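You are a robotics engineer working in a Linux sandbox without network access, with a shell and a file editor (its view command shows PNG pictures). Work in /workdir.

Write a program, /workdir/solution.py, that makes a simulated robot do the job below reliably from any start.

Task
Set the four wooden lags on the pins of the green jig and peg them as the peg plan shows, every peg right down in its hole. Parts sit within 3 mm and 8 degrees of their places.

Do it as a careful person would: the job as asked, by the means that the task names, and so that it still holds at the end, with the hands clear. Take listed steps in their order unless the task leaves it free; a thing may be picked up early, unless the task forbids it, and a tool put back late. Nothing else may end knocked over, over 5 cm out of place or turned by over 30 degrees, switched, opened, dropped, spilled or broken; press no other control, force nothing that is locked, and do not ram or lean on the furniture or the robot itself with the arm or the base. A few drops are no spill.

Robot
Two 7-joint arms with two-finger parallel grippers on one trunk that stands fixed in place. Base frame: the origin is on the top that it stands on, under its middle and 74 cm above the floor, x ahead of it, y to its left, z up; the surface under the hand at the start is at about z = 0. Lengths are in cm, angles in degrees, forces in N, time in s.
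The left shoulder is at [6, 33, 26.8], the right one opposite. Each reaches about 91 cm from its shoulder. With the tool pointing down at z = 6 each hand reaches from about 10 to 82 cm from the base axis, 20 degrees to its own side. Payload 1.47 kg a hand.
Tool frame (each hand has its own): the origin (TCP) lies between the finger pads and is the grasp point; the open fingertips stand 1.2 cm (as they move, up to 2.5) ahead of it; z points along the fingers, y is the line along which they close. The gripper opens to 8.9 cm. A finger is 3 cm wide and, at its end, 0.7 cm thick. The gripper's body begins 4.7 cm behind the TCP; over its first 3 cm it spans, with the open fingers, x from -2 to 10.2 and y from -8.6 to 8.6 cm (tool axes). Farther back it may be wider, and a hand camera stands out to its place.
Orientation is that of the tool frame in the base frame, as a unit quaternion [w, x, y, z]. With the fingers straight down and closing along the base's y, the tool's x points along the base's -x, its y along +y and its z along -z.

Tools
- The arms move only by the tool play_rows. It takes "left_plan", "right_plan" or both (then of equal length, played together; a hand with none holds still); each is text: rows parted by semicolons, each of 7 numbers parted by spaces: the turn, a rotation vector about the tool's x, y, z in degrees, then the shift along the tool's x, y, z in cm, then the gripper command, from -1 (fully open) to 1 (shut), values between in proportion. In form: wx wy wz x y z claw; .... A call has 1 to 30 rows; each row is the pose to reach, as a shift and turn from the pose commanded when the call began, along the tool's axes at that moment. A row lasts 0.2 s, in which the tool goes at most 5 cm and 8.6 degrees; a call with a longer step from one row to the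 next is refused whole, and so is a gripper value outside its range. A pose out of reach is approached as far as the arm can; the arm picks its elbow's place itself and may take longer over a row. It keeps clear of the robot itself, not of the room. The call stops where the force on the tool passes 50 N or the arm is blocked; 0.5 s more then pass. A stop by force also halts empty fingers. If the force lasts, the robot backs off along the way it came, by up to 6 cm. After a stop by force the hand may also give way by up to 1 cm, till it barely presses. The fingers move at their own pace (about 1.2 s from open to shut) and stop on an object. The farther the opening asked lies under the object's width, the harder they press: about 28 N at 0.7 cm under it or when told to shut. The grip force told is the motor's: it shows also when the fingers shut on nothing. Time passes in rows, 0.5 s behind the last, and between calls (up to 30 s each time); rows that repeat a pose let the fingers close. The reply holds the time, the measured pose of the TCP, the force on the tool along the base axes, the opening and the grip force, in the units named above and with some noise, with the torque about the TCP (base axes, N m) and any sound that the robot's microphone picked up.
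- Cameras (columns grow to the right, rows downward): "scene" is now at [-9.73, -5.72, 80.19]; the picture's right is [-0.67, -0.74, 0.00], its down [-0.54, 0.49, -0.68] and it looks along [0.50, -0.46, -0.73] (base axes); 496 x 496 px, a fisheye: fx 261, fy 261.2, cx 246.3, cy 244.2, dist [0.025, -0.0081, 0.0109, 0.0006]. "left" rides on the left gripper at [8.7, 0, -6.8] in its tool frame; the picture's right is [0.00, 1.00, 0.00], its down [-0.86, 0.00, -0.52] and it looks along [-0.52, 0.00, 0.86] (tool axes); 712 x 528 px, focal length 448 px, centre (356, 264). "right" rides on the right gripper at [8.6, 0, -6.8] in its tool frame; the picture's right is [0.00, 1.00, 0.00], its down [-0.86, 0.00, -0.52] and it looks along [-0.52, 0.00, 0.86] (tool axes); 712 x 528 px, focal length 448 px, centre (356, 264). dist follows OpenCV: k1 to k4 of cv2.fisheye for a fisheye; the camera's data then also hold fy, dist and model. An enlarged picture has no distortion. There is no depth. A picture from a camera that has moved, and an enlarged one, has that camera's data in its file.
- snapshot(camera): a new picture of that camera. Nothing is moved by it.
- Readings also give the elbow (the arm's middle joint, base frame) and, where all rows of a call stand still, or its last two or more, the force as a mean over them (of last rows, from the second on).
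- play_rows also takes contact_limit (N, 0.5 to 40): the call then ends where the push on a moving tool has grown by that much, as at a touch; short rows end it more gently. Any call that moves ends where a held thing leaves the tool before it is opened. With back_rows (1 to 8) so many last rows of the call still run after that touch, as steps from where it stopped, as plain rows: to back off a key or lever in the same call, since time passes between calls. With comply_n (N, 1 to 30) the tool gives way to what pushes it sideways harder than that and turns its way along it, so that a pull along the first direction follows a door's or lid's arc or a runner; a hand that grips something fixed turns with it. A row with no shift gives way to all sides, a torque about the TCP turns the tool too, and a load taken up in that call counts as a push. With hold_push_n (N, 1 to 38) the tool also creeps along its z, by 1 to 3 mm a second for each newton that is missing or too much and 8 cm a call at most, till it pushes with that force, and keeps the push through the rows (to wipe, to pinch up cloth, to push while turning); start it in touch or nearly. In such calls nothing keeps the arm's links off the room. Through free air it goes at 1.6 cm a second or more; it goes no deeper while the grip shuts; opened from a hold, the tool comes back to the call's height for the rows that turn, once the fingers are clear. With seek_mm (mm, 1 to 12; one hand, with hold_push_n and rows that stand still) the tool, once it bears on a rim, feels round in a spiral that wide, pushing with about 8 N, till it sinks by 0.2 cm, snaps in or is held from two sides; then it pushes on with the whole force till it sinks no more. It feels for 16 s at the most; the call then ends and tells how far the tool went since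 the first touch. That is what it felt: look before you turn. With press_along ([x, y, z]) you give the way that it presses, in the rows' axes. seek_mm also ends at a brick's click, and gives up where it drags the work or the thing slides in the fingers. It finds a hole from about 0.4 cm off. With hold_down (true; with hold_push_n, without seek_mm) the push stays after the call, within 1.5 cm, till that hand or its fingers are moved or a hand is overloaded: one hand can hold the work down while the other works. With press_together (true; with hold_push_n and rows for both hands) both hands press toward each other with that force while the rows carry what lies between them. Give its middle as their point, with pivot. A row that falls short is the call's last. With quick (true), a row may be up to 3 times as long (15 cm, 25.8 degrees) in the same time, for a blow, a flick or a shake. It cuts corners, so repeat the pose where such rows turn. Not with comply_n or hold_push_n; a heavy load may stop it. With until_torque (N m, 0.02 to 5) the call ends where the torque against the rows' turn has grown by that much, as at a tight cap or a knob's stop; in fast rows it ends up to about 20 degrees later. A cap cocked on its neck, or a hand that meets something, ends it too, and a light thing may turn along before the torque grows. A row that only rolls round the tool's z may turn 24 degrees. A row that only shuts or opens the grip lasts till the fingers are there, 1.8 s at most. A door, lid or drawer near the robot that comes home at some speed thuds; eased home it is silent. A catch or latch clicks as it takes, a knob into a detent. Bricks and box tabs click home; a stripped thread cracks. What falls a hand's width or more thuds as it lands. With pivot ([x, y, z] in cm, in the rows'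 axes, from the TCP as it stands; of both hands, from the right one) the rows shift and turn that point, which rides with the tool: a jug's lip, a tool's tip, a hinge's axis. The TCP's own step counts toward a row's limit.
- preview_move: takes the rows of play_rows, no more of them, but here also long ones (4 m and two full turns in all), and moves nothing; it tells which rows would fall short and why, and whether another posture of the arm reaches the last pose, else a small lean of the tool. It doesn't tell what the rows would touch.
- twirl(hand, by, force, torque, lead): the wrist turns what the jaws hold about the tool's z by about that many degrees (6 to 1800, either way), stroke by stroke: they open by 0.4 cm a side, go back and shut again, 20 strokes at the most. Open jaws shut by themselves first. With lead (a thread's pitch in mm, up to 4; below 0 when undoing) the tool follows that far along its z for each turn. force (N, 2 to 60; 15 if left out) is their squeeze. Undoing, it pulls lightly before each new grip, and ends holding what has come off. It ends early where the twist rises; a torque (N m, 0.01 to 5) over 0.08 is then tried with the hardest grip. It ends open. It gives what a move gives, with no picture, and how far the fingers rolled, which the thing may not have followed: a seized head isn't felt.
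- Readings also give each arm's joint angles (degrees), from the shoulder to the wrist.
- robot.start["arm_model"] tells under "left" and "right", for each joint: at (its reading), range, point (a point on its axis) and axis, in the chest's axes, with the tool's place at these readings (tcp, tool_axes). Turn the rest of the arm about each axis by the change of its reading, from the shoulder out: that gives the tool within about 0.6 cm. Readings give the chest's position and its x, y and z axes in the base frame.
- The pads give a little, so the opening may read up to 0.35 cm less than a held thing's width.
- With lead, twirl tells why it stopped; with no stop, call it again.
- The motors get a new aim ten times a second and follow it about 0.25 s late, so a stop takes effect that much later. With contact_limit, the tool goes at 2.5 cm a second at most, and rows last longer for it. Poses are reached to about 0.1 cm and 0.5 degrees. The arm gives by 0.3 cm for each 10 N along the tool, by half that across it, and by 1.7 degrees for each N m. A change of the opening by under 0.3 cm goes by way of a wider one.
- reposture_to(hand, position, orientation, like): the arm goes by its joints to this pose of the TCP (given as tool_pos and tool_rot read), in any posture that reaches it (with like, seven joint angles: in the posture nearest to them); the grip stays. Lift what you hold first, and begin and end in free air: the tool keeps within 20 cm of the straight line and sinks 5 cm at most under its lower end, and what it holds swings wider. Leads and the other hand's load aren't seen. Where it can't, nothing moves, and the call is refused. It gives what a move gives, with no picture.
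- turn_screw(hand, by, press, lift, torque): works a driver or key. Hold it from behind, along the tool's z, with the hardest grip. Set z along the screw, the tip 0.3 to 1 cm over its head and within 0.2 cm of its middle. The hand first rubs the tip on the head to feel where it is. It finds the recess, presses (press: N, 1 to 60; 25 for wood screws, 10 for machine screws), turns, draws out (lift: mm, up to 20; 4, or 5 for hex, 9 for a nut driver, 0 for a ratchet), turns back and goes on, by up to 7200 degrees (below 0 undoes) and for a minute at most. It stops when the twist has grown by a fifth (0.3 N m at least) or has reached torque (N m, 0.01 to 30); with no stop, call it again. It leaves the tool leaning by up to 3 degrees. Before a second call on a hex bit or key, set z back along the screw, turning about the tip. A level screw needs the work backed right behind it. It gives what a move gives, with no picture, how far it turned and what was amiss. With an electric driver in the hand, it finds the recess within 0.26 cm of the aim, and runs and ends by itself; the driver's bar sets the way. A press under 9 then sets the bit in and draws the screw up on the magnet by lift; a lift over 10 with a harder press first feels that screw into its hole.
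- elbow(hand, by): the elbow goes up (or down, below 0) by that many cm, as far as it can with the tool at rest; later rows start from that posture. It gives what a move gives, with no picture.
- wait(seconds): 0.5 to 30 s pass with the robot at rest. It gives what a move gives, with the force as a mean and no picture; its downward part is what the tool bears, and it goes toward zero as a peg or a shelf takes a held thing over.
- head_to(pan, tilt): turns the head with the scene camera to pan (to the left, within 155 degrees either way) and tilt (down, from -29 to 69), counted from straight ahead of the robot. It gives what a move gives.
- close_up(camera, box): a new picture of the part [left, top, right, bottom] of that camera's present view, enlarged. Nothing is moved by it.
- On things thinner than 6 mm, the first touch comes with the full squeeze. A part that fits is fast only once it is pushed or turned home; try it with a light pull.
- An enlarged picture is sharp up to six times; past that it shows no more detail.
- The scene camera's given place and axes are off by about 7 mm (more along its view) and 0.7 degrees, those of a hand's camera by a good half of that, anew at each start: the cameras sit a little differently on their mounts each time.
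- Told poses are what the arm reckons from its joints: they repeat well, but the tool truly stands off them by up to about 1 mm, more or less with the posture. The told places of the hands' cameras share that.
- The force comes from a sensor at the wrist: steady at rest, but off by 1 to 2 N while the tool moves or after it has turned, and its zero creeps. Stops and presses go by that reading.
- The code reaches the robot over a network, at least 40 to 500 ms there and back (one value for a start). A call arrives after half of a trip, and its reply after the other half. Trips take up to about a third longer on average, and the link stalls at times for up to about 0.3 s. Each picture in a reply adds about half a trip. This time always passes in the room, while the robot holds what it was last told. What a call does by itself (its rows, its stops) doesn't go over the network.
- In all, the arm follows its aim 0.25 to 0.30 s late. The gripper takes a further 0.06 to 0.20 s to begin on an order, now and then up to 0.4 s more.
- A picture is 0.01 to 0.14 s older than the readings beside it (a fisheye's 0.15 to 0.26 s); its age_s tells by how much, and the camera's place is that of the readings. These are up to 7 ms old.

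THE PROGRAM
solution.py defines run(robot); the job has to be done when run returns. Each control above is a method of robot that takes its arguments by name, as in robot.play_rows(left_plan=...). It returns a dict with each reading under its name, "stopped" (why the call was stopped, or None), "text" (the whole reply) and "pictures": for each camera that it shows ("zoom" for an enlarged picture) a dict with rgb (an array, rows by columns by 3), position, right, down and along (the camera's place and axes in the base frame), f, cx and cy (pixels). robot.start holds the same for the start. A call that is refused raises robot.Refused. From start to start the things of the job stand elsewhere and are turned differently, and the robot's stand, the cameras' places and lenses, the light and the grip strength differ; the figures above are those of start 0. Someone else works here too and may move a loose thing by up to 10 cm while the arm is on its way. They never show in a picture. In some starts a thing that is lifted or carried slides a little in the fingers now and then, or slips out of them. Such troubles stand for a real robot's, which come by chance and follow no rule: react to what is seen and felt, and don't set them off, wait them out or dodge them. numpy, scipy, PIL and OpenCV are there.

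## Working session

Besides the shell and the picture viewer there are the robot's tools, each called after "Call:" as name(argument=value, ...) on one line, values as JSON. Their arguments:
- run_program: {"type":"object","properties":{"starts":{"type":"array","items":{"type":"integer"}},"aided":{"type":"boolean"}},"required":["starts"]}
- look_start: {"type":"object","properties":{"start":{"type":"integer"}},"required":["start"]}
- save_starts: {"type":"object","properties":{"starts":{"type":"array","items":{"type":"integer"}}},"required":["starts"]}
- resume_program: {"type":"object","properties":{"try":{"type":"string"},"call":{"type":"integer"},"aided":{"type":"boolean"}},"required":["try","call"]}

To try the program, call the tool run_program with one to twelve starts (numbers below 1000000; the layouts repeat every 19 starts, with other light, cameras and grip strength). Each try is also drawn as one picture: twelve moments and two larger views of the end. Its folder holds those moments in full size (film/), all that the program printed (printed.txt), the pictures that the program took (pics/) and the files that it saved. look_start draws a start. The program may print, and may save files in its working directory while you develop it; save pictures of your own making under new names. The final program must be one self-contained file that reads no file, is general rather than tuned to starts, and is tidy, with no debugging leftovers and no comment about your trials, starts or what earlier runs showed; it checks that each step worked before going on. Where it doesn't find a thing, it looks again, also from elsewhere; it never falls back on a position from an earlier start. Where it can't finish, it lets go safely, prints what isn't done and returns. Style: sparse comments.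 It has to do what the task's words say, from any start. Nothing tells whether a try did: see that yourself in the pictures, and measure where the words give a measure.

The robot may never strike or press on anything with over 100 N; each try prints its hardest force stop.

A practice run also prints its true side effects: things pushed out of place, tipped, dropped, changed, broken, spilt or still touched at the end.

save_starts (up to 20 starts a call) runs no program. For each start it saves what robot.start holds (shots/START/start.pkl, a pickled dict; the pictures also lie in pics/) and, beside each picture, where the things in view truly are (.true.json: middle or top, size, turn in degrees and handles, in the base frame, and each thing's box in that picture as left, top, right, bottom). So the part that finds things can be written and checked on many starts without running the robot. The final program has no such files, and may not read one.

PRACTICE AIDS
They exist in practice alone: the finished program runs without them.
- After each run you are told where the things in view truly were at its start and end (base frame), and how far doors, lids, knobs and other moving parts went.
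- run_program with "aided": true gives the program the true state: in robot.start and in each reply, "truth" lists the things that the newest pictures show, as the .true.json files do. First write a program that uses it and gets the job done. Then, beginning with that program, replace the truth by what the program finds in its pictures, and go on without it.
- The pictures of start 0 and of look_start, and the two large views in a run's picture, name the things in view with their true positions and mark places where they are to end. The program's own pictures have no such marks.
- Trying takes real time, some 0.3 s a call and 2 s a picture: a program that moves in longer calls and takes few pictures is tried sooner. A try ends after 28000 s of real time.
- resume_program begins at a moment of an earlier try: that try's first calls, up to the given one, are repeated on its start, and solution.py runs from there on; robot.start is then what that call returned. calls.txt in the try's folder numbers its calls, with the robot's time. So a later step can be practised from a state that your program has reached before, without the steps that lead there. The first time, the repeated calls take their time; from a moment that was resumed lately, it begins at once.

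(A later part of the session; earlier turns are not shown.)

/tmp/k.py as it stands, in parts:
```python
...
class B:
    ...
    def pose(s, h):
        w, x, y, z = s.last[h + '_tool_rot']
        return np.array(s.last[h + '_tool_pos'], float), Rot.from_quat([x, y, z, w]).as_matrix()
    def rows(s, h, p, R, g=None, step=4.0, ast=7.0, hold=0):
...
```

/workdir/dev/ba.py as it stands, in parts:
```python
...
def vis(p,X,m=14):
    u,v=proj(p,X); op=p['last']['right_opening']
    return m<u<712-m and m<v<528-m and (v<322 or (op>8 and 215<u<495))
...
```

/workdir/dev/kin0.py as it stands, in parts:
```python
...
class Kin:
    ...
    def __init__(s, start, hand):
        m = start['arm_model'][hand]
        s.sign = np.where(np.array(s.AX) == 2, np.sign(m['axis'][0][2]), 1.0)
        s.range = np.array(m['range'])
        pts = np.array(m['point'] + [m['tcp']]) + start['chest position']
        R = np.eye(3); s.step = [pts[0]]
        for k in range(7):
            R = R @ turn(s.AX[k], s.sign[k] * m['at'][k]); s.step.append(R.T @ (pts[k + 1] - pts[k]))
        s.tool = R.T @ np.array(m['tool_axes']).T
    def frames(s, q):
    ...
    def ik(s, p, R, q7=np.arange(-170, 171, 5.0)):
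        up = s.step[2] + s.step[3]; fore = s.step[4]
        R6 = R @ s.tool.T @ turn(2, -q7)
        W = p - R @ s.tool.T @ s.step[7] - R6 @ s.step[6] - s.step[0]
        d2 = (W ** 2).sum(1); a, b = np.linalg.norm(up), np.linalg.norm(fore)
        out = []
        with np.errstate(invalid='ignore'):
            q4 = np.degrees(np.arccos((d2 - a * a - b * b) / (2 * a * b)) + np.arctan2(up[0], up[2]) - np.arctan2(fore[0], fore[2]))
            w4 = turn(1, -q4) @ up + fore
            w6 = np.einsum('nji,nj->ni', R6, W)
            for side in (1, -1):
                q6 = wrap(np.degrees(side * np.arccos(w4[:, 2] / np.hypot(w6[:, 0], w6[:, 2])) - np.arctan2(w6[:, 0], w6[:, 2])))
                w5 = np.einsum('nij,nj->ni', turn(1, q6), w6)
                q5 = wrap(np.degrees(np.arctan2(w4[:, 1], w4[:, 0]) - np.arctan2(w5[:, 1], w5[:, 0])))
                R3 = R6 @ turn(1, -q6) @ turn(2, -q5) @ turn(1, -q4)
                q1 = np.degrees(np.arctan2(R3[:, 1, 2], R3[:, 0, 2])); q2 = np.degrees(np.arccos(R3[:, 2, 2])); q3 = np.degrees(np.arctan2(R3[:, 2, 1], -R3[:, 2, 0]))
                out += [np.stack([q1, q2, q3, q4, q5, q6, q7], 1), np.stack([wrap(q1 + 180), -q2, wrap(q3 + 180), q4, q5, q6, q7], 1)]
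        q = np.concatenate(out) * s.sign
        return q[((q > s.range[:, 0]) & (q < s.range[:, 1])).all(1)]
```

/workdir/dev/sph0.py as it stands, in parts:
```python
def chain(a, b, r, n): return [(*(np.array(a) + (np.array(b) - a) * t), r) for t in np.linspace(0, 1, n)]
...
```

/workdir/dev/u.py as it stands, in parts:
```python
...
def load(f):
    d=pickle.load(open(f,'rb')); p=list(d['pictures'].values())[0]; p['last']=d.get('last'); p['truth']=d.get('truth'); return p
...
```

```bash
cd /workdir; mkdir -p dev/src; cat > dev/src/a_geo.py <<'E'
"""Set the four lags on the jig's pins and peg them as the plan shows.

Lengths are in cm and angles in degrees; a pose is a 4 x 4 matrix. The frame of a lag or a peg lies
in the middle of its top face, z up and, for a lag, x along it. The jig's frame lies on the bench
under its middle, x from the front row to the back, y toward its yellow stripe.
"""
import itertools
from collections import namedtuple

import cv2
import numpy as np
from numpy.linalg import inv, norm
from scipy import ndimage
from scipy.optimize import least_squares
from scipy.sparse.csgraph import dijkstra
from scipy.spatial.transform import Rotation

LAG_HALF, LAG_HEIGHT = (10.6, 1.3), 1.4
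HOLES = np.array([-9.4, -6.9, -4.6, -2.3, 0, 2.3, 4.6, 6.9, 9.4])
HOLE_RADIUS = 0.405
JIG_HALF, PLATE_TOP, PIN_TOP, SEAT_TOP = (10.3, 12.9), 1.2, 3.4, 2.8
ROWS = np.array([-6.3, -2.1, 2.1, 6.3])
STRIPE_AT, STRIPE_HALF, PIN_FACE = 11.7, (7.8, 0.5), 0.28
RACK_HALF, RACK_TOP = (9.8, 5.8), 1.8
PEG_RADIUS, HEAD, SHANK = 0.65, 2.0, 1.3
PANEL_SIZE = (33.0, 24.0)

FULL_OPENING = 8.88
TRAVEL_FLOOR = 5.6
BODY_MARGIN = 2.0
UP = np.array([0.0, 0.0, 1.0])


class Setback(Exception):
    """A step did not work; the job goes on after a fresh look."""


# Geometry

def turn(axis, angle):
    """Rotation matrices about a coordinate axis."""
    c, s = np.cos(np.radians(angle)), np.sin(np.radians(angle))
    i, j = (axis + 1) % 3, (axis + 2) % 3
    R = np.zeros(np.shape(angle) + (3, 3))
    R[..., axis, axis], R[..., i, i], R[..., j, j], R[..., j, i], R[..., i, j] = 1, c, c, s, -s
    return R


def pose(at=(0, 0, 0), axes=np.eye(3)):
    T = np.eye(4)
    T[:3, :3], T[:3, 3] = axes, at
    return T


def level(x=0, y=0, z=0, yaw=0):
    return pose((x, y, z), turn(2, yaw))


def twist(v):
    return pose(v[:3], Rotation.from_rotvec(v[3:6], degrees=True).as_matrix())


def untwist(T):
    return np.r_[T[:3, 3], Rotation.from_matrix(T[:3, :3]).as_rotvec(degrees=True)]


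def place(T, points):
    return np.asarray(points, float) @ T[:3, :3].T + T[:3, 3]


def yaw_of(T):
    return np.degrees(np.arctan2(T[1, 0], T[0, 0]))


def wrap(angle):
    return (angle + 180) % 360 - 180


def unit(v):
    return v / (norm(v, axis=-1, keepdims=True) + 1e-9)


def circle(count):
    return turn(2, (np.arange(count) + 0.5) * 360 / count)[:, :, 0]


def grid(xs, ys, zs):
    return np.array(list(itertools.product(xs, ys, zs)), float)


def squares(reach, step):
    ticks = np.arange(-reach, reach + step / 2, step)
    return grid(ticks, ticks, [0])


class Block(namedtuple('Block', 'frame half radius top')):
    """An upright box with rounded corners that stands on the bench."""

    def beside(self, points):
        d = abs((points[..., :2] - self.frame[:2, 3]) @ turn(2, yaw_of(self.frame))[:2, :2]) - self.half
        return norm(np.maximum(d, 0), axis=-1) + np.minimum(d.max(-1), 0) - self.radius

    def gap(self, points):
        side, over = self.beside(points), points[..., 2] - self.top
        return np.where((side > 0) & (over > 0), np.hypot(side, over), np.maximum(side, over))


def ball_gap(a, b):
    """Least gap between two sets of balls, given as rows of x, y, z and radius."""
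    a, b = a[..., :, None, :], b[..., None, :, :]
    return (norm(a[..., :3] - b[..., :3], axis=-1) - a[..., 3] - b[..., 3]).min((-1, -2))


def block_gap(balls, blocks):
    gaps = [(block.gap(balls) - balls[..., 3]).min(-1) for block in blocks]
    return np.min(gaps + [np.full(balls.shape[:-2], 99.0)], axis=0)


def carry(frames, balls):
    """Balls moved by one pose or by a stack of poses."""
    balls = np.asarray(balls, float)
    centres = balls[:, :3] @ np.swapaxes(frames[..., :3, :3], -1, -2) + frames[..., None, :3, 3]
    return np.concatenate([centres, np.broadcast_to(balls[:, 3:], centres.shape[:-1] + (1,))], -1)


def balls_at(points, radius=0.0):
    return np.c_[points, np.full(len(points), radius)]


def lowest(balls):
    return (balls[..., 2] - balls[..., 3]).min(-1)


E
cat > dev/src/b_arm.py <<'E'
# The robot

LINK_BALLS = [
    [(0, 0, -8, 4.6), (0, -1, -3, 4.8), (0, -1.5, 0, 4.9), (0, 2, 0, 4.9)],
    [(0, 6, 0, 5.0), (0, 7, 5, 5.0), (0, 7, 10, 4.8), (0, 4, 13, 4.8), (0, 0, 13, 4.6), (0, 0, 18, 4.5)],
    [(0, 0, -6.3, 4.5), (2.5, 1, -2.8, 4.6), (5.25, 2, 0, 4.6), (5.25, -3, 0, 4.6)],
    [(0, -7.5, 0, 4.6), (-4, -7.5, 3.5, 4.2), (-7.75, -6.5, 7.5, 4.4), (-7.75, -1, 10, 4.6), (-7.75, 0, 14, 4.3)],
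    [(0, 0, -16, 4.3), (0, -1.5, -11.5, 4.3), (0, -4.5, -6, 3.8), (0, -4.5, 0, 4.0)],
    [(0, 0.5, 0, 4.0), (-4, 0, 0, 4.0), (-7.6, 0, -1, 4.4), (-7.6, 0, 3, 4.2), (-7.6, 0, 7, 4.2)]]
POLE_BALLS = np.vstack([[(0, 0, 2, 4.6), (3, 0, 10, 3.4), (-2, 0, 10, 3.4), (-14, 0, 78, 9)],
                        np.linspace((-1, 0, 12, 2.2), (-16, 0, 75, 2.2), 16)])


def finger_points(opening, side):
    """Points on the edges of one finger, in the tool frame."""
    pad = side * opening / 2
    faces = [pad, pad + side * 0.8]
    return np.vstack([grid(np.linspace(-1.25, 1.25, 6), faces, [2.5]),
                      grid([-1.5, 1.5], faces, [2.25, 1.6, 1, 0.3, -1.6]),
                      grid([-1.5, 0, 1.5], [pad + side * 1.6], [0.3]),
                      grid([-1.5, 1.5], [pad + side * 2.3], [-1.8])])


def hand_balls(opening):
    knuckle = 5.0 + 0.39 * opening
    edges = [finger_points(opening, 1), finger_points(opening, -1),
             grid([-0.8, 0.8], [-knuckle, knuckle], [-4, -6]), grid([-2, 2], [-5.2, -2, 2, 5.2], [-4.7]),
             grid([-5.6], [-1.7, 0, 1.7], [-7.5, -10, -12.3]), grid([-2.5, 2.5], [-5.3, 5.3], [-9, -13])]
    return np.vstack([balls_at(np.vstack(edges)), [(8.5, 0, -6.8, 2.0), (6, 0, -9.5, 1.2), (0, 0, -12.5, 4.0)]])


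class Chain:
    """Kinematics of one arm."""
    AXES = (2, 1, 2, 1, 2, 1, 2)

    def __init__(self, start, hand):
        model = start['arm_model'][hand]
        self.signs = np.where(np.array(self.AXES) == 2, np.sign(model['axis'][0][2]), 1.0)
        self.limits = np.array(model['range'])
        points = np.array(model['point'] + [model['tcp']]) + start['chest position']
        R, self.steps = np.eye(3), [points[0]]
        for k, axis in enumerate(self.AXES):
            R = R @ turn(axis, self.signs[k] * model['at'][k])
            self.steps.append(R.T @ (points[k + 1] - points[k]))
        self.tool = pose(self.steps[7], Rotation.from_matrix(R.T @ np.array(model['tool_axes']).T).as_matrix())
        self.shoulder = points[0]

    def frames(self, joints):
        """The poses of the seven links and of the tool."""
        angles = np.asarray(joints) * self.signs
        T, frames = np.eye(4), []
        for k, axis in enumerate(self.AXES):
            step = np.broadcast_to(pose(self.steps[k]), angles.shape[:-1] + (4, 4)).copy()
            step[..., :3, :3] = turn(axis, angles[..., k])
            T = T @ step
            frames.append(T)
        return frames + [T @ self.tool]

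    def postures(self, T):
        """Elbow-up postures that reach a tool pose, one for each angle of the last joint."""
        q7 = np.arange(-172, 172.1, 2.0)
        upper, fore = self.steps[2] + self.steps[3], self.steps[4]
        flange = T @ inv(self.tool)
        R6 = flange[:3, :3] @ turn(2, -q7)
        wrist = flange[:3, 3] - R6 @ self.steps[6] - self.shoulder
        w6 = np.einsum('nji,nj->ni', R6, wrist)
        found = []
        with np.errstate(invalid='ignore'):
            bend = np.arccos(((wrist ** 2).sum(1) - upper @ upper - fore @ fore) / (2 * norm(upper) * norm(fore)))
            q4 = np.degrees(bend + np.arctan2(upper[0], upper[2]) - np.arctan2(fore[0], fore[2]))
            w4 = turn(1, -q4) @ upper + fore
            spread = np.arccos(w4[:, 2] / np.hypot(w6[:, 0], w6[:, 2]))
            for side in (1, -1):
                q6 = wrap(np.degrees(side * spread - np.arctan2(w6[:, 0], w6[:, 2])))
                w5 = np.einsum('nij,nj->ni', turn(1, q6), w6)
                q5 = wrap(np.degrees(np.arctan2(w4[:, 1], w4[:, 0]) - np.arctan2(w5[:, 1], w5[:, 0])))
                R3 = R6 @ turn(1, -q6) @ turn(2, -q5) @ turn(1, -q4)
                q1, q2, q3 = np.degrees([np.arctan2(R3[:, 1, 2], R3[:, 0, 2]), np.arccos(R3[:, 2, 2]),
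                                         np.arctan2(R3[:, 2, 1], -R3[:, 2, 0])])
                found += [np.c_[q1, q2, q3, q4, q5, q6, q7], np.c_[wrap(q1 + 180), -q2, wrap(q3 + 180), q4, q5, q6, q7]]
        q = np.vstack(found) * self.signs
        return q[self.allows(q)]

    def allows(self, q):
        inside = ((q > self.limits[:, 0] + 2.5) & (q < self.limits[:, 1] - 2.5)).all(1)
        return inside & (abs(q[:, 2]) < 80) & (abs(q[:, 4]) < 110) & (q[:, 5] > 12) & (q[:, 5] < 128)


class Arm:
    """The right arm: where it is free to go, and its moves."""

    def __init__(self, robot):
        self.robot, self.reading = robot, robot.start
        self.chain, self.left = Chain(robot.start, 'right'), Chain(robot.start, 'left')
        foot = pose(self.chain.shoulder * [1, 1, 0])
        self.column = Block(foot, (0, 0), 4.9, 22)
        self.stands = [Block(foot, (0, 0), 6.4, 7.3), self.column, Block(pose(self.left.shoulder), (0, 0), 6.4, 22)]
        self.fixed_balls = POLE_BALLS
        self.tall_things = []
        self.floor, self.far_edge = 27.0, 52.0
        self.load = np.zeros((0, 4))
        self.aim, self.claw = self.measured(), -1.0
        self.random = np.random.default_rng(0)

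    @property
    def joints(self):
        return np.array(self.reading['right_joint angles'])

    @property
    def opening(self):
        return self.reading['right_opening']

    def measured(self, hand='right'):
        axes = Rotation.from_quat(np.roll(self.reading[hand + '_tool_rot'], -1)).as_matrix()
        return pose(self.reading[hand + '_tool_pos'], axes)

    def clearance(self, joints, opening, load=(), travelling=False):
        """Room to spare, for each posture, toward the robot itself and toward tall things."""
        frames = self.chain.frames(joints)
        links = [carry(frame, balls) for frame, balls in zip(frames, LINK_BALLS)]
        hand = carry(frames[-1], hand_balls(opening))
        inner, limbs = np.concatenate(links[:2], 1), np.concatenate(links[1:], 1)
        outer = np.concatenate([links[4][:, 2:], links[5], hand], 1)
        whole = np.concatenate([limbs, hand], 1)
        gaps = [block_gap(outer, self.stands) - BODY_MARGIN, ball_gap(outer, inner) - BODY_MARGIN,
                ball_gap(whole, self.near_balls(whole)) - BODY_MARGIN, block_gap(whole, self.tall_things) - 1,
                lowest(limbs) - 8, self.far_edge - (whole[..., 0] + whole[..., 3]).max(1)]
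        if travelling:
            gaps.append(lowest(hand) - self.floor)
        if len(load):
            held = carry(frames[-1], load)
            gaps += [block_gap(held, [self.column] + self.tall_things) - 1, lowest(held) - self.floor,
                     ball_gap(held, self.fixed_balls) - 1, ball_gap(held, inner) - 1]
        return np.min(gaps, axis=0)

    def near_balls(self, balls):
        low, high = balls[..., :3].min((0, 1)), balls[..., :3].max((0, 1))
        centres = self.fixed_balls[:, :3]
        away = norm(centres - np.clip(centres, low, high), axis=1) - self.fixed_balls[:, 3]
        return self.fixed_balls[away <= max(9, away.min())]

    def best_posture(self, T, opening, like=None):
        """The cost and the joint angles of the easiest clear posture for a pose, or infinity and None."""
        q = self.chain.postures(T)
        cost = (abs(q[:, 2]) / 60 + np.maximum(q[:, 3] - 168, 0) / 8 + np.maximum(abs(q[:, 6]) - 160, 0) / 12
                + np.maximum(abs(q[:, 1]) - 55, 0) / 20 + np.maximum(30 - q[:, 5], 0) / 15)
        if like is not None:
            cost = cost + abs(q - like).max(1, initial=0) / 15
        order = np.argsort(cost)
        for batch in (order[:3], order[3::2]):
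            if len(batch):
                room = self.clearance(q[batch], opening)
                total = np.where(room > 0, cost[batch] + 2 * np.maximum(1.2 - room, 0), np.inf)
                if np.isfinite(total.min()):
                    return total.min(), q[batch][total.argmin()]
        return np.inf, None

    def route(self, goal):
        """Postures that lead to the goal by clear, straight joint moves."""
        ends = np.array([self.joints, goal])
        slack = np.minimum(self.clearance(ends, self.opening, self.load, True) - 0.1, 0)

        def clear(q):
            nearness = np.clip(1.3 - abs(q[:, None] - ends).max(2) / 20, 0, 1)
            return self.clearance(q, self.opening, self.load, True) >= (slack * nearness).min(1)

        def passable(a, b):
            line = np.linspace(a, b, int(abs(a - b).max() / 2.5) + 3)
            return clear(line[1::5]).all() and clear(line).all()

        if passable(*ends):
            return [goal]
        nodes = list(ends)
        for q, (out, rise) in itertools.product(ends, [(0, 3), (3, 1), (3, 6), (0, 12), (6, 14)]):
            T = self.chain.frames(q)[-1]
            outward = unit((T[:3, 3] - self.chain.shoulder) * [1, 1, 0])
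            _, raised = self.best_posture(pose(out * outward + rise * UP) @ T, self.opening, q)
            nodes += [] if raised is None else [raised]
        pairs = np.array(nodes)[self.random.integers(len(nodes), size=(2, 300))]
        share = np.clip(self.random.random((300, 1)) + self.random.normal(0, 0.2, (300, 7)), 0, 1)
        extra = pairs[0] + share * (pairs[1] - pairs[0]) + self.random.normal(0, 8, (300, 7))
        extra = extra[self.chain.allows(extra)]
        nodes = np.vstack([nodes, extra[clear(extra)][:50]])
        steps = nodes[:, None] - nodes
        costs = abs(steps).max(2) + 0.4 * norm(steps, axis=2) + 35
        checked = set()
        for _ in range(600):
            length, before = dijkstra(costs, indices=0, return_predecessors=True)
            if np.isinf(length[1]):
                break
            path = [1]
            while path[0]:
                path.insert(0, before[path[0]])
            for a, b in zip(path, path[1:]):
                if (a, b) not in checked and not passable(nodes[a], nodes[b]):
                    costs[a, b] = costs[b, a] = np.inf
                    break
                checked.add((a, b))
            else:
                return nodes[path[1:]]
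        raise Setback('found no clear way')

    def travel(self, goal):
        for q in self.route(goal):
            T = self.chain.frames(q)[-1]
            quaternion = np.roll(Rotation.from_matrix(T[:3, :3]).as_quat(), 1)
            try:
                self.reading = self.robot.reposture_to(hand='right', position=T[:3, 3].tolist(),
                                                       orientation=quaternion.tolist(), like=q.tolist())
            except self.robot.Refused as refusal:
                raise Setback(f'a move was refused: {refusal}') from refusal
            self.arrive(T)

    def arrive(self, T, may_stop=False):
        """Notes the pose now commanded and checks that the move and the load came through."""
        off = untwist(inv(T) @ self.measured())
        astray = norm(off[:3]) > 0.5 or norm(off[3:]) > 2
        self.aim = self.measured() if astray else T
        if len(self.load) and self.opening < 0.5:
            raise Setback('the part slipped out of the fingers')
        if (astray or self.reading['stopped']) and not may_stop:
            raise Setback(f"a move fell short: {self.reading['stopped']}")

    @staticmethod
    def rows(start, poses, claw, step=3.0, rest=0):
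        lines, last = [], np.zeros(6)
        for T in poses:
            v = untwist(inv(start) @ T)
            count = int(max(norm(v[:3] - last[:3]) / step, norm(v[3:] - last[3:]) / 6)) + 1
            lines += list(np.linspace(last, v, count + 1)[1:])
            last = v
        return ';'.join(' '.join(f'{x:.3f}' for x in (*v[3:], *v[:3], claw)) for v in lines + [last] * rest)

    def reaches(self, *poses):
        text = self.robot.preview_move(right_plan=self.rows(self.aim, poses, self.claw))['text']
        return 'fall short' not in text

    def glide(self, *poses, step=2.0):
        self.reading = self.robot.play_rows(right_plan=self.rows(self.aim, poses, self.claw, step))
        self.arrive(poses[-1])

    def feel(self, T, force):
        """Goes straight toward a pose till something pushes back; returns how much of the way is left."""
        way = T[:3, 3] - self.aim[:3, 3]
        plan = self.rows(self.aim, [T], self.claw, max(0.25, norm(way) / 12))
        self.reading = self.robot.play_rows(right_plan=plan, contact_limit=force)
        left = (T[:3, 3] - self.measured()[:3, 3]) @ unit(way)
        self.arrive(pose(-left * unit(way)) @ T if self.reading['stopped'] else T, may_stop=True)
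        return left

    def set_opening(self, width):
        self.claw = float(np.clip(1 - 2 * width / FULL_OPENING, -1, 1))
        self.reading = self.robot.play_rows(right_plan=self.rows(self.aim, [self.aim], self.claw))

    def release(self, width):
        self.load = self.load[:0]
        self.set_opening(width)

    def over(self, T, opening, load=(), spare=0.5):
        """The pose straight above T from which the hand can travel."""
        low = lowest(carry(T, np.vstack([hand_balls(opening), *load])))
        return pose(UP * max(TRAVEL_FLOOR + spare - low, 0)) @ T

    def rise(self):
        top = self.over(self.aim, self.opening, self.load)
        if top[2, 3] - self.aim[2, 3] > 0.3:
            self.glide(top, step=1.2)

    def park_left(self):
        """Takes the left hand up and over to its own side."""
        start = self.measured('left')
        side = pose(self.left.shoulder + [27, 0, 25], start[:3, :3])
        way = [pose(UP * max(38 - start[2, 3], 1)) @ start, side]
        self.reading = self.robot.play_rows(left_plan=self.rows(start, way, -1, 4.5))
        frames = self.left.frames(self.reading['left_joint angles'])
        links = [carry(frame, balls) for frame, balls in zip(frames, LINK_BALLS)]
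        self.fixed_balls = np.vstack([POLE_BALLS, *links, carry(frames[-1], [(0, 0, -7, 10.5)])])


E
cat dev/src/a_geo.py dev/src/b_arm.py > /tmp/k.py; cat >> /tmp/k.py <<'E'
import pickle,time
np.set_printoptions(precision=1,suppress=True,linewidth=150)
st=pickle.load(open('shots/0/start.pkl','rb'))
arm=Arm(type('R',(),{'start':st})); arm.floor=TRAVEL_FLOOR; arm.far_edge=60
def grasp(lean,x,z):
    R=turn(0,180)@turn(1,lean); return pose(np.array([x,0,z])-R@[-1.5,0,2.5],R)
t=time.time()
for yc in (-43,-38,-33,-28):
  for r,cs in enumerate([(1,2,5,7),(2,3,6),(3,),(4,)]):
    for c in cs:
      s='%d %d %d (%.1f %.1f)'%(yc,r,c,23+ROWS[r],yc-HOLES[c])
      for lean,ah in ((35,.2),(42,.5),(50,.6)):
        res=[(arm.best_posture(level(23+ROWS[r],yc-HOLES[c],4.8,h)@grasp(lean,-ah,-1.7),1.8),h) for h in range(0,360,10)]
        s+=' |'+''.join('.' if np.isinf(c_[0]) else str(min(9,int(c_[0]*2))) for c_,h in res)
      print(s)
print(time.time()-t)
E
python3 /tmp/k.py
```

```text
-43 0 1 (16.7 -36.1) |.........76666......66668........... |.........5444443223444445........... |.........4445..4444.65444...........
-43 0 2 (16.7 -38.4) |.......93322234444322234............ |.......51111122222211112............ |.......412244333233432115...........
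-43 0 5 (16.7 -45.3) |....210001122222110001239........... |...200011124....311100013........... |..210132122222222212.11116..........
-43 0 7 (16.7 -49.9) |..1000001123443210000012............ |.310001212222222221000013........... |.1002111111111111111010016..........
-43 1 2 (20.9 -38.4) |.......21000111222111000123......... |......210011124...4211100125........ |.....311122122222222222211139.......
-43 1 3 (20.9 -40.7) |......210001122222110000125......... |.....21000122.....4211000128........ |....210121122222222211211012........
-43 1 6 (20.9 -47.6) |...1000000124..42110000013.......... |..510000111222222111000002.......... |..1006011111111111111020012.........
-43 2 3 (25.1 -40.7) |.....3100000113..42210000013........ |.....100001112222222111000024....... |....1001011111111111111120012.......
-43 3 4 (29.3 -43.0) |....10000020112222210000000023...... |...50000100011112111100010001....... |...200100000111111110000010012......
-38 0 1 (16.7 -31.1) |.................................... |............655555434455556......... |...........65556.......65556........
-38 0 2 (16.7 -33.4) |.................................... |............6766544456666........... |...........5567......77656..........
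-38 0 5 (16.7 -40.3) |......621111111111111125............ |......310112222222211012............ |......211333222222233111............
-38 0 7 (16.7 -44.9) |....210001112222110001239........... |...210011124...4321100013........... |..310122122222222222311127..........
-38 1 2 (20.9 -33.4) |.........21000111222111001127....... |........210011223443321110013....... |.......61111222222222222.1113.......
-38 1 3 (20.9 -35.7) |........21000111222111000125........ |.......2100111234.43211100129....... |......61111322222222222311116.......
-38 1 6 (20.9 -42.6) |.....210000122222211000013.......... |....31000113333333421000013......... |...5100211111222221111110016........
-38 2 3 (25.1 -35.7) |.......2100001122332110000013....... |......4100001222222222.1000014...... |......100011111112111111111002......
-38 3 4 (29.3 -38.0) |.....3000000211222221110000012...... |.....1000100111122111100200002...... |....910100001111111111100000014.....
-33 0 1 (16.7 -26.1) |.............521111112111111128..... |.............211112222222111114..... |............61112332222223.2113.....
-33 0 2 (16.7 -28.4) |.............5444445665444445....... |............63222222222222223....... |............42224.433334.3212.......
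-33 0 5 (16.7 -35.3) |.................................... |.........6555554334455556........... |.........54456.......65556..........
-33 0 7 (16.7 -39.9) |......921111111211111125............ |......411111222222211112............ |......3112.32222223321116...........
-33 1 2 (20.9 -28.4) |...........21000112222111000125..... |..........100011234..43211000128.... |........831111222222222221321015....
-33 1 3 (20.9 -30.7) |..........21000111222111000126...... |.........2100112234443211100139..... |........61111222222222222311127.....
-33 1 6 (20.9 -37.6) |.......210001112222110001239........ |......2100011234..4321100014........ |.....510123122222222222111138.......
-33 2 3 (25.1 -30.7) |........61000001223322110000124..... |........10000131222222211100012..... |.......2001111111112111111110013....
-33 3 4 (29.3 -33.0) |.......100000032222222200000012..... |......4000010011122211100100002..... |......10010001111111111100010013....
-28 0 1 (16.7 -21.1) |.............721000112222111000124.. |............8100011234...4211000126. |............2111322222222222123..13.
-28 0 2 (16.7 -23.4) |.............62100011122111001128... |............610011122333222110014... |............511132222222222222113...
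-28 0 5 (16.7 -30.3) |..............6..........6.......... |............6545543334455456........ |............4445...44..65445........
-28 0 7 (16.7 -34.9) |.................................... |..........655555434555556........... |.........65556.......65556..........
-28 1 2 (20.9 -23.4) |...........6100001122222210000124... |...........10000124333333311000125.. |..........100111111222221111120012..
-28 1 3 (20.9 -25.7) |...........310000112222111000124.... |..........410001124....4221000125... |.........510111222222222221121012...
-28 1 6 (20.9 -32.6) |.........31100111222111000125....... |........3100111233443221100128...... |........3111.22222222222211116......
-28 2 3 (25.1 -25.7) |.........71000001224.43110000012.... |.........100001112222222111000013... |........5000111111111111111110001...
-28 3 4 (29.3 -28.0) |........1000001112222211200000024... |.......40000200111122111100100013... |.......10000001111111111100001012...
3.910557746887207
```

```bash
cd /workdir && ls -la . dev dev/src runs && cat dev/src/a_geo.py
```

```text
.:
total 44
drwxr-xr-x  8 agent agent 4096 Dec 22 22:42 .
drwxr-xr-x 22 root  root  4096 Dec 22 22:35 ..
drwxr-xr-x  3 agent agent 4096 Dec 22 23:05 dev
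-rw-r--r--  1 agent agent  538 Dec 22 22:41 mont.py
drwxr-xr-x  2 agent agent 4096 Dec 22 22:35 pics
drwxr-xr-x  9 agent agent 4096 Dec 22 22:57 runs
drwxr-xr-x 22 agent agent 4096 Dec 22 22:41 shots
-rw-r--r--  1 agent agent 6719 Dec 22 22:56 solution.py
drwxr-xr-x  3 agent agent 4096 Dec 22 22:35 start0
drwxr-xr-x  2 agent agent 4096 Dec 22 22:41 v

dev:
total 52
drwxr-xr-x 3 agent agent 4096 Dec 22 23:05 .
drwxr-xr-x 8 agent agent 4096 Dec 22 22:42 ..
-rw-r--r-- 1 agent agent 4280 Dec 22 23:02 ba.py
-rw-r--r-- 1 agent agent 2267 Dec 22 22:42 base0.py
-rw-r--r-- 1 agent agent 1144 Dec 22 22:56 drawarm.py
-rw-r--r-- 1 agent agent  341 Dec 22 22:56 drawarm2.py
-rw-r--r-- 1 agent agent 2522 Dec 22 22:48 kin0.py
-rw-r--r-- 1 agent agent  977 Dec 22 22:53 probe_common.py
-rw-r--r-- 1 agent agent  416 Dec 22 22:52 show.py
-rw-r--r-- 1 agent agent  853 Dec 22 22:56 sph0.py
drwxr-xr-x 2 agent agent 4096 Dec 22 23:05 src
-rw-r--r-- 1 agent agent 1254 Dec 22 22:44 u.py

dev/src:
total 28
drwxr-xr-x 2 agent agent  4096 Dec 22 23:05 .
drwxr-xr-x 3 agent agent  4096 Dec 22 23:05 ..
-rw-r--r-- 1 agent agent  3968 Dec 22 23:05 a_geo.py
-rw-r--r-- 1 agent agent 14069 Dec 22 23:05 b_arm.py

runs:
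total 36
drwxr-xr-x 9 agent agent 4096 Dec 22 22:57 .
drwxr-xr-x 8 agent agent 4096 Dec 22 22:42 ..
drwxr-xr-x 3 agent agent 4096 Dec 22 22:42 002_start2
drwxr-xr-x 4 agent agent 4096 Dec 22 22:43 003_start0
drwxr-xr-x 4 agent agent 4096 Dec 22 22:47 004_start0
drwxr-xr-x 4 agent agent 4096 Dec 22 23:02 005_start0
drwxr-xr-x 4 agent agent 4096 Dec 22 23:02 005_start10
drwxr-xr-x 4 agent agent 4096 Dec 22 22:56 006_start0
drwxr-xr-x 4 agent agent 4096 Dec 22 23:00 007_start0
"""Set the four lags on the jig's pins and peg them as the plan shows.

Lengths are in cm and angles in degrees; a pose is a 4 x 4 matrix. The frame of a lag or a peg lies
in the middle of its top face, z up and, for a lag, x along it. The jig's frame lies on the bench
under its middle, x from the front row to the back, y toward its yellow stripe.
"""
import itertools
from collections import namedtuple

import cv2
import numpy as np
from numpy.linalg import inv, norm
from scipy import ndimage
from scipy.optimize import least_squares
from scipy.sparse.csgraph import dijkstra
from scipy.spatial.transform import Rotation

LAG_HALF, LAG_HEIGHT = (10.6, 1.3), 1.4
HOLES = np.array([-9.4, -6.9, -4.6, -2.3, 0, 2.3, 4.6, 6.9, 9.4])
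HOLE_RADIUS = 0.405
JIG_HALF, PLATE_TOP, PIN_TOP, SEAT_TOP = (10.3, 12.9), 1.2, 3.4, 2.8
ROWS = np.array([-6.3, -2.1, 2.1, 6.3])
STRIPE_AT, STRIPE_HALF, PIN_FACE = 11.7, (7.8, 0.5), 0.28
RACK_HALF, RACK_TOP = (9.8, 5.8), 1.8
PEG_RADIUS, HEAD, SHANK = 0.65, 2.0, 1.3
PANEL_SIZE = (33.0, 24.0)

FULL_OPENING = 8.88
TRAVEL_FLOOR = 5.6
BODY_MARGIN = 2.0
UP = np.array([0.0, 0.0, 1.0])


class Setback(Exception):
    """A step did not work; the job goes on after a fresh look."""


# Geometry

def turn(axis, angle):
    """Rotation matrices about a coordinate axis."""
    c, s = np.cos(np.radians(angle)), np.sin(np.radians(angle))
    i, j = (axis + 1) % 3, (axis + 2) % 3
    R = np.zeros(np.shape(angle) + (3, 3))
    R[..., axis, axis], R[..., i, i], R[..., j, j], R[..., j, i], R[..., i, j] = 1, c, c, s, -s
    return R


def pose(at=(0, 0, 0), axes=np.eye(3)):
    T = np.eye(4)
    T[:3, :3], T[:3, 3] = axes, at
    return T


def level(x=0, y=0, z=0, yaw=0):
    return pose((x, y, z), turn(2, yaw))


def twist(v):
    return pose(v[:3], Rotation.from_rotvec(v[3:6], degrees=True).as_matrix())


def untwist(T):
    return np.r_[T[:3, 3], Rotation.from_matrix(T[:3, :3]).as_rotvec(degrees=True)]


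def place(T, points):
    return np.asarray(points, float) @ T[:3, :3].T + T[:3, 3]


def yaw_of(T):
    return np.degrees(np.arctan2(T[1, 0], T[0, 0]))


def wrap(angle):
    return (angle + 180) % 360 - 180


def unit(v):
    return v / (norm(v, axis=-1, keepdims=True) + 1e-9)


def circle(count):
    return turn(2, (np.arange(count) + 0.5) * 360 / count)[:, :, 0]


def grid(xs, ys, zs):
    return np.array(list(itertools.product(xs, ys, zs)), float)


def squares(reach, step):
    ticks = np.arange(-reach, reach + step / 2, step)
    return grid(ticks, ticks, [0])


class Block(namedtuple('Block', 'frame half radius top')):
    """An upright box with rounded corners that stands on the bench."""

    def beside(self, points):
        d = abs((points[..., :2] - self.frame[:2, 3]) @ turn(2, yaw_of(self.frame))[:2, :2]) - self.half
        return norm(np.maximum(d, 0), axis=-1) + np.minimum(d.max(-1), 0) - self.radius

    def gap(self, points):
        side, over = self.beside(points), points[..., 2] - self.top
        return np.where((side > 0) & (over > 0), np.hypot(side, over), np.maximum(side, over))


def ball_gap(a, b):
    """Least gap between two sets of balls, given as rows of x, y, z and radius."""
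    a, b = a[..., :, None, :], b[..., None, :, :]
    return (norm(a[..., :3] - b[..., :3], axis=-1) - a[..., 3] - b[..., 3]).min((-1, -2))


def block_gap(balls, blocks):
    gaps = [(block.gap(balls) - balls[..., 3]).min(-1) for block in blocks]
    return np.min(gaps + [np.full(balls.shape[:-2], 99.0)], axis=0)


def carry(frames, balls):
    """Balls moved by one pose or by a stack of poses."""
    balls = np.asarray(balls, float)
    centres = balls[:, :3] @ np.swapaxes(frames[..., :3, :3], -1, -2) + frames[..., None, :3, 3]
    return np.concatenate([centres, np.broadcast_to(balls[:, 3:], centres.shape[:-1] + (1,))], -1)


def balls_at(points, radius=0.0):
    return np.c_[points, np.full(len(points), radius)]


def lowest(balls):
    return (balls[..., 2] - balls[..., 3]).min(-1)
```

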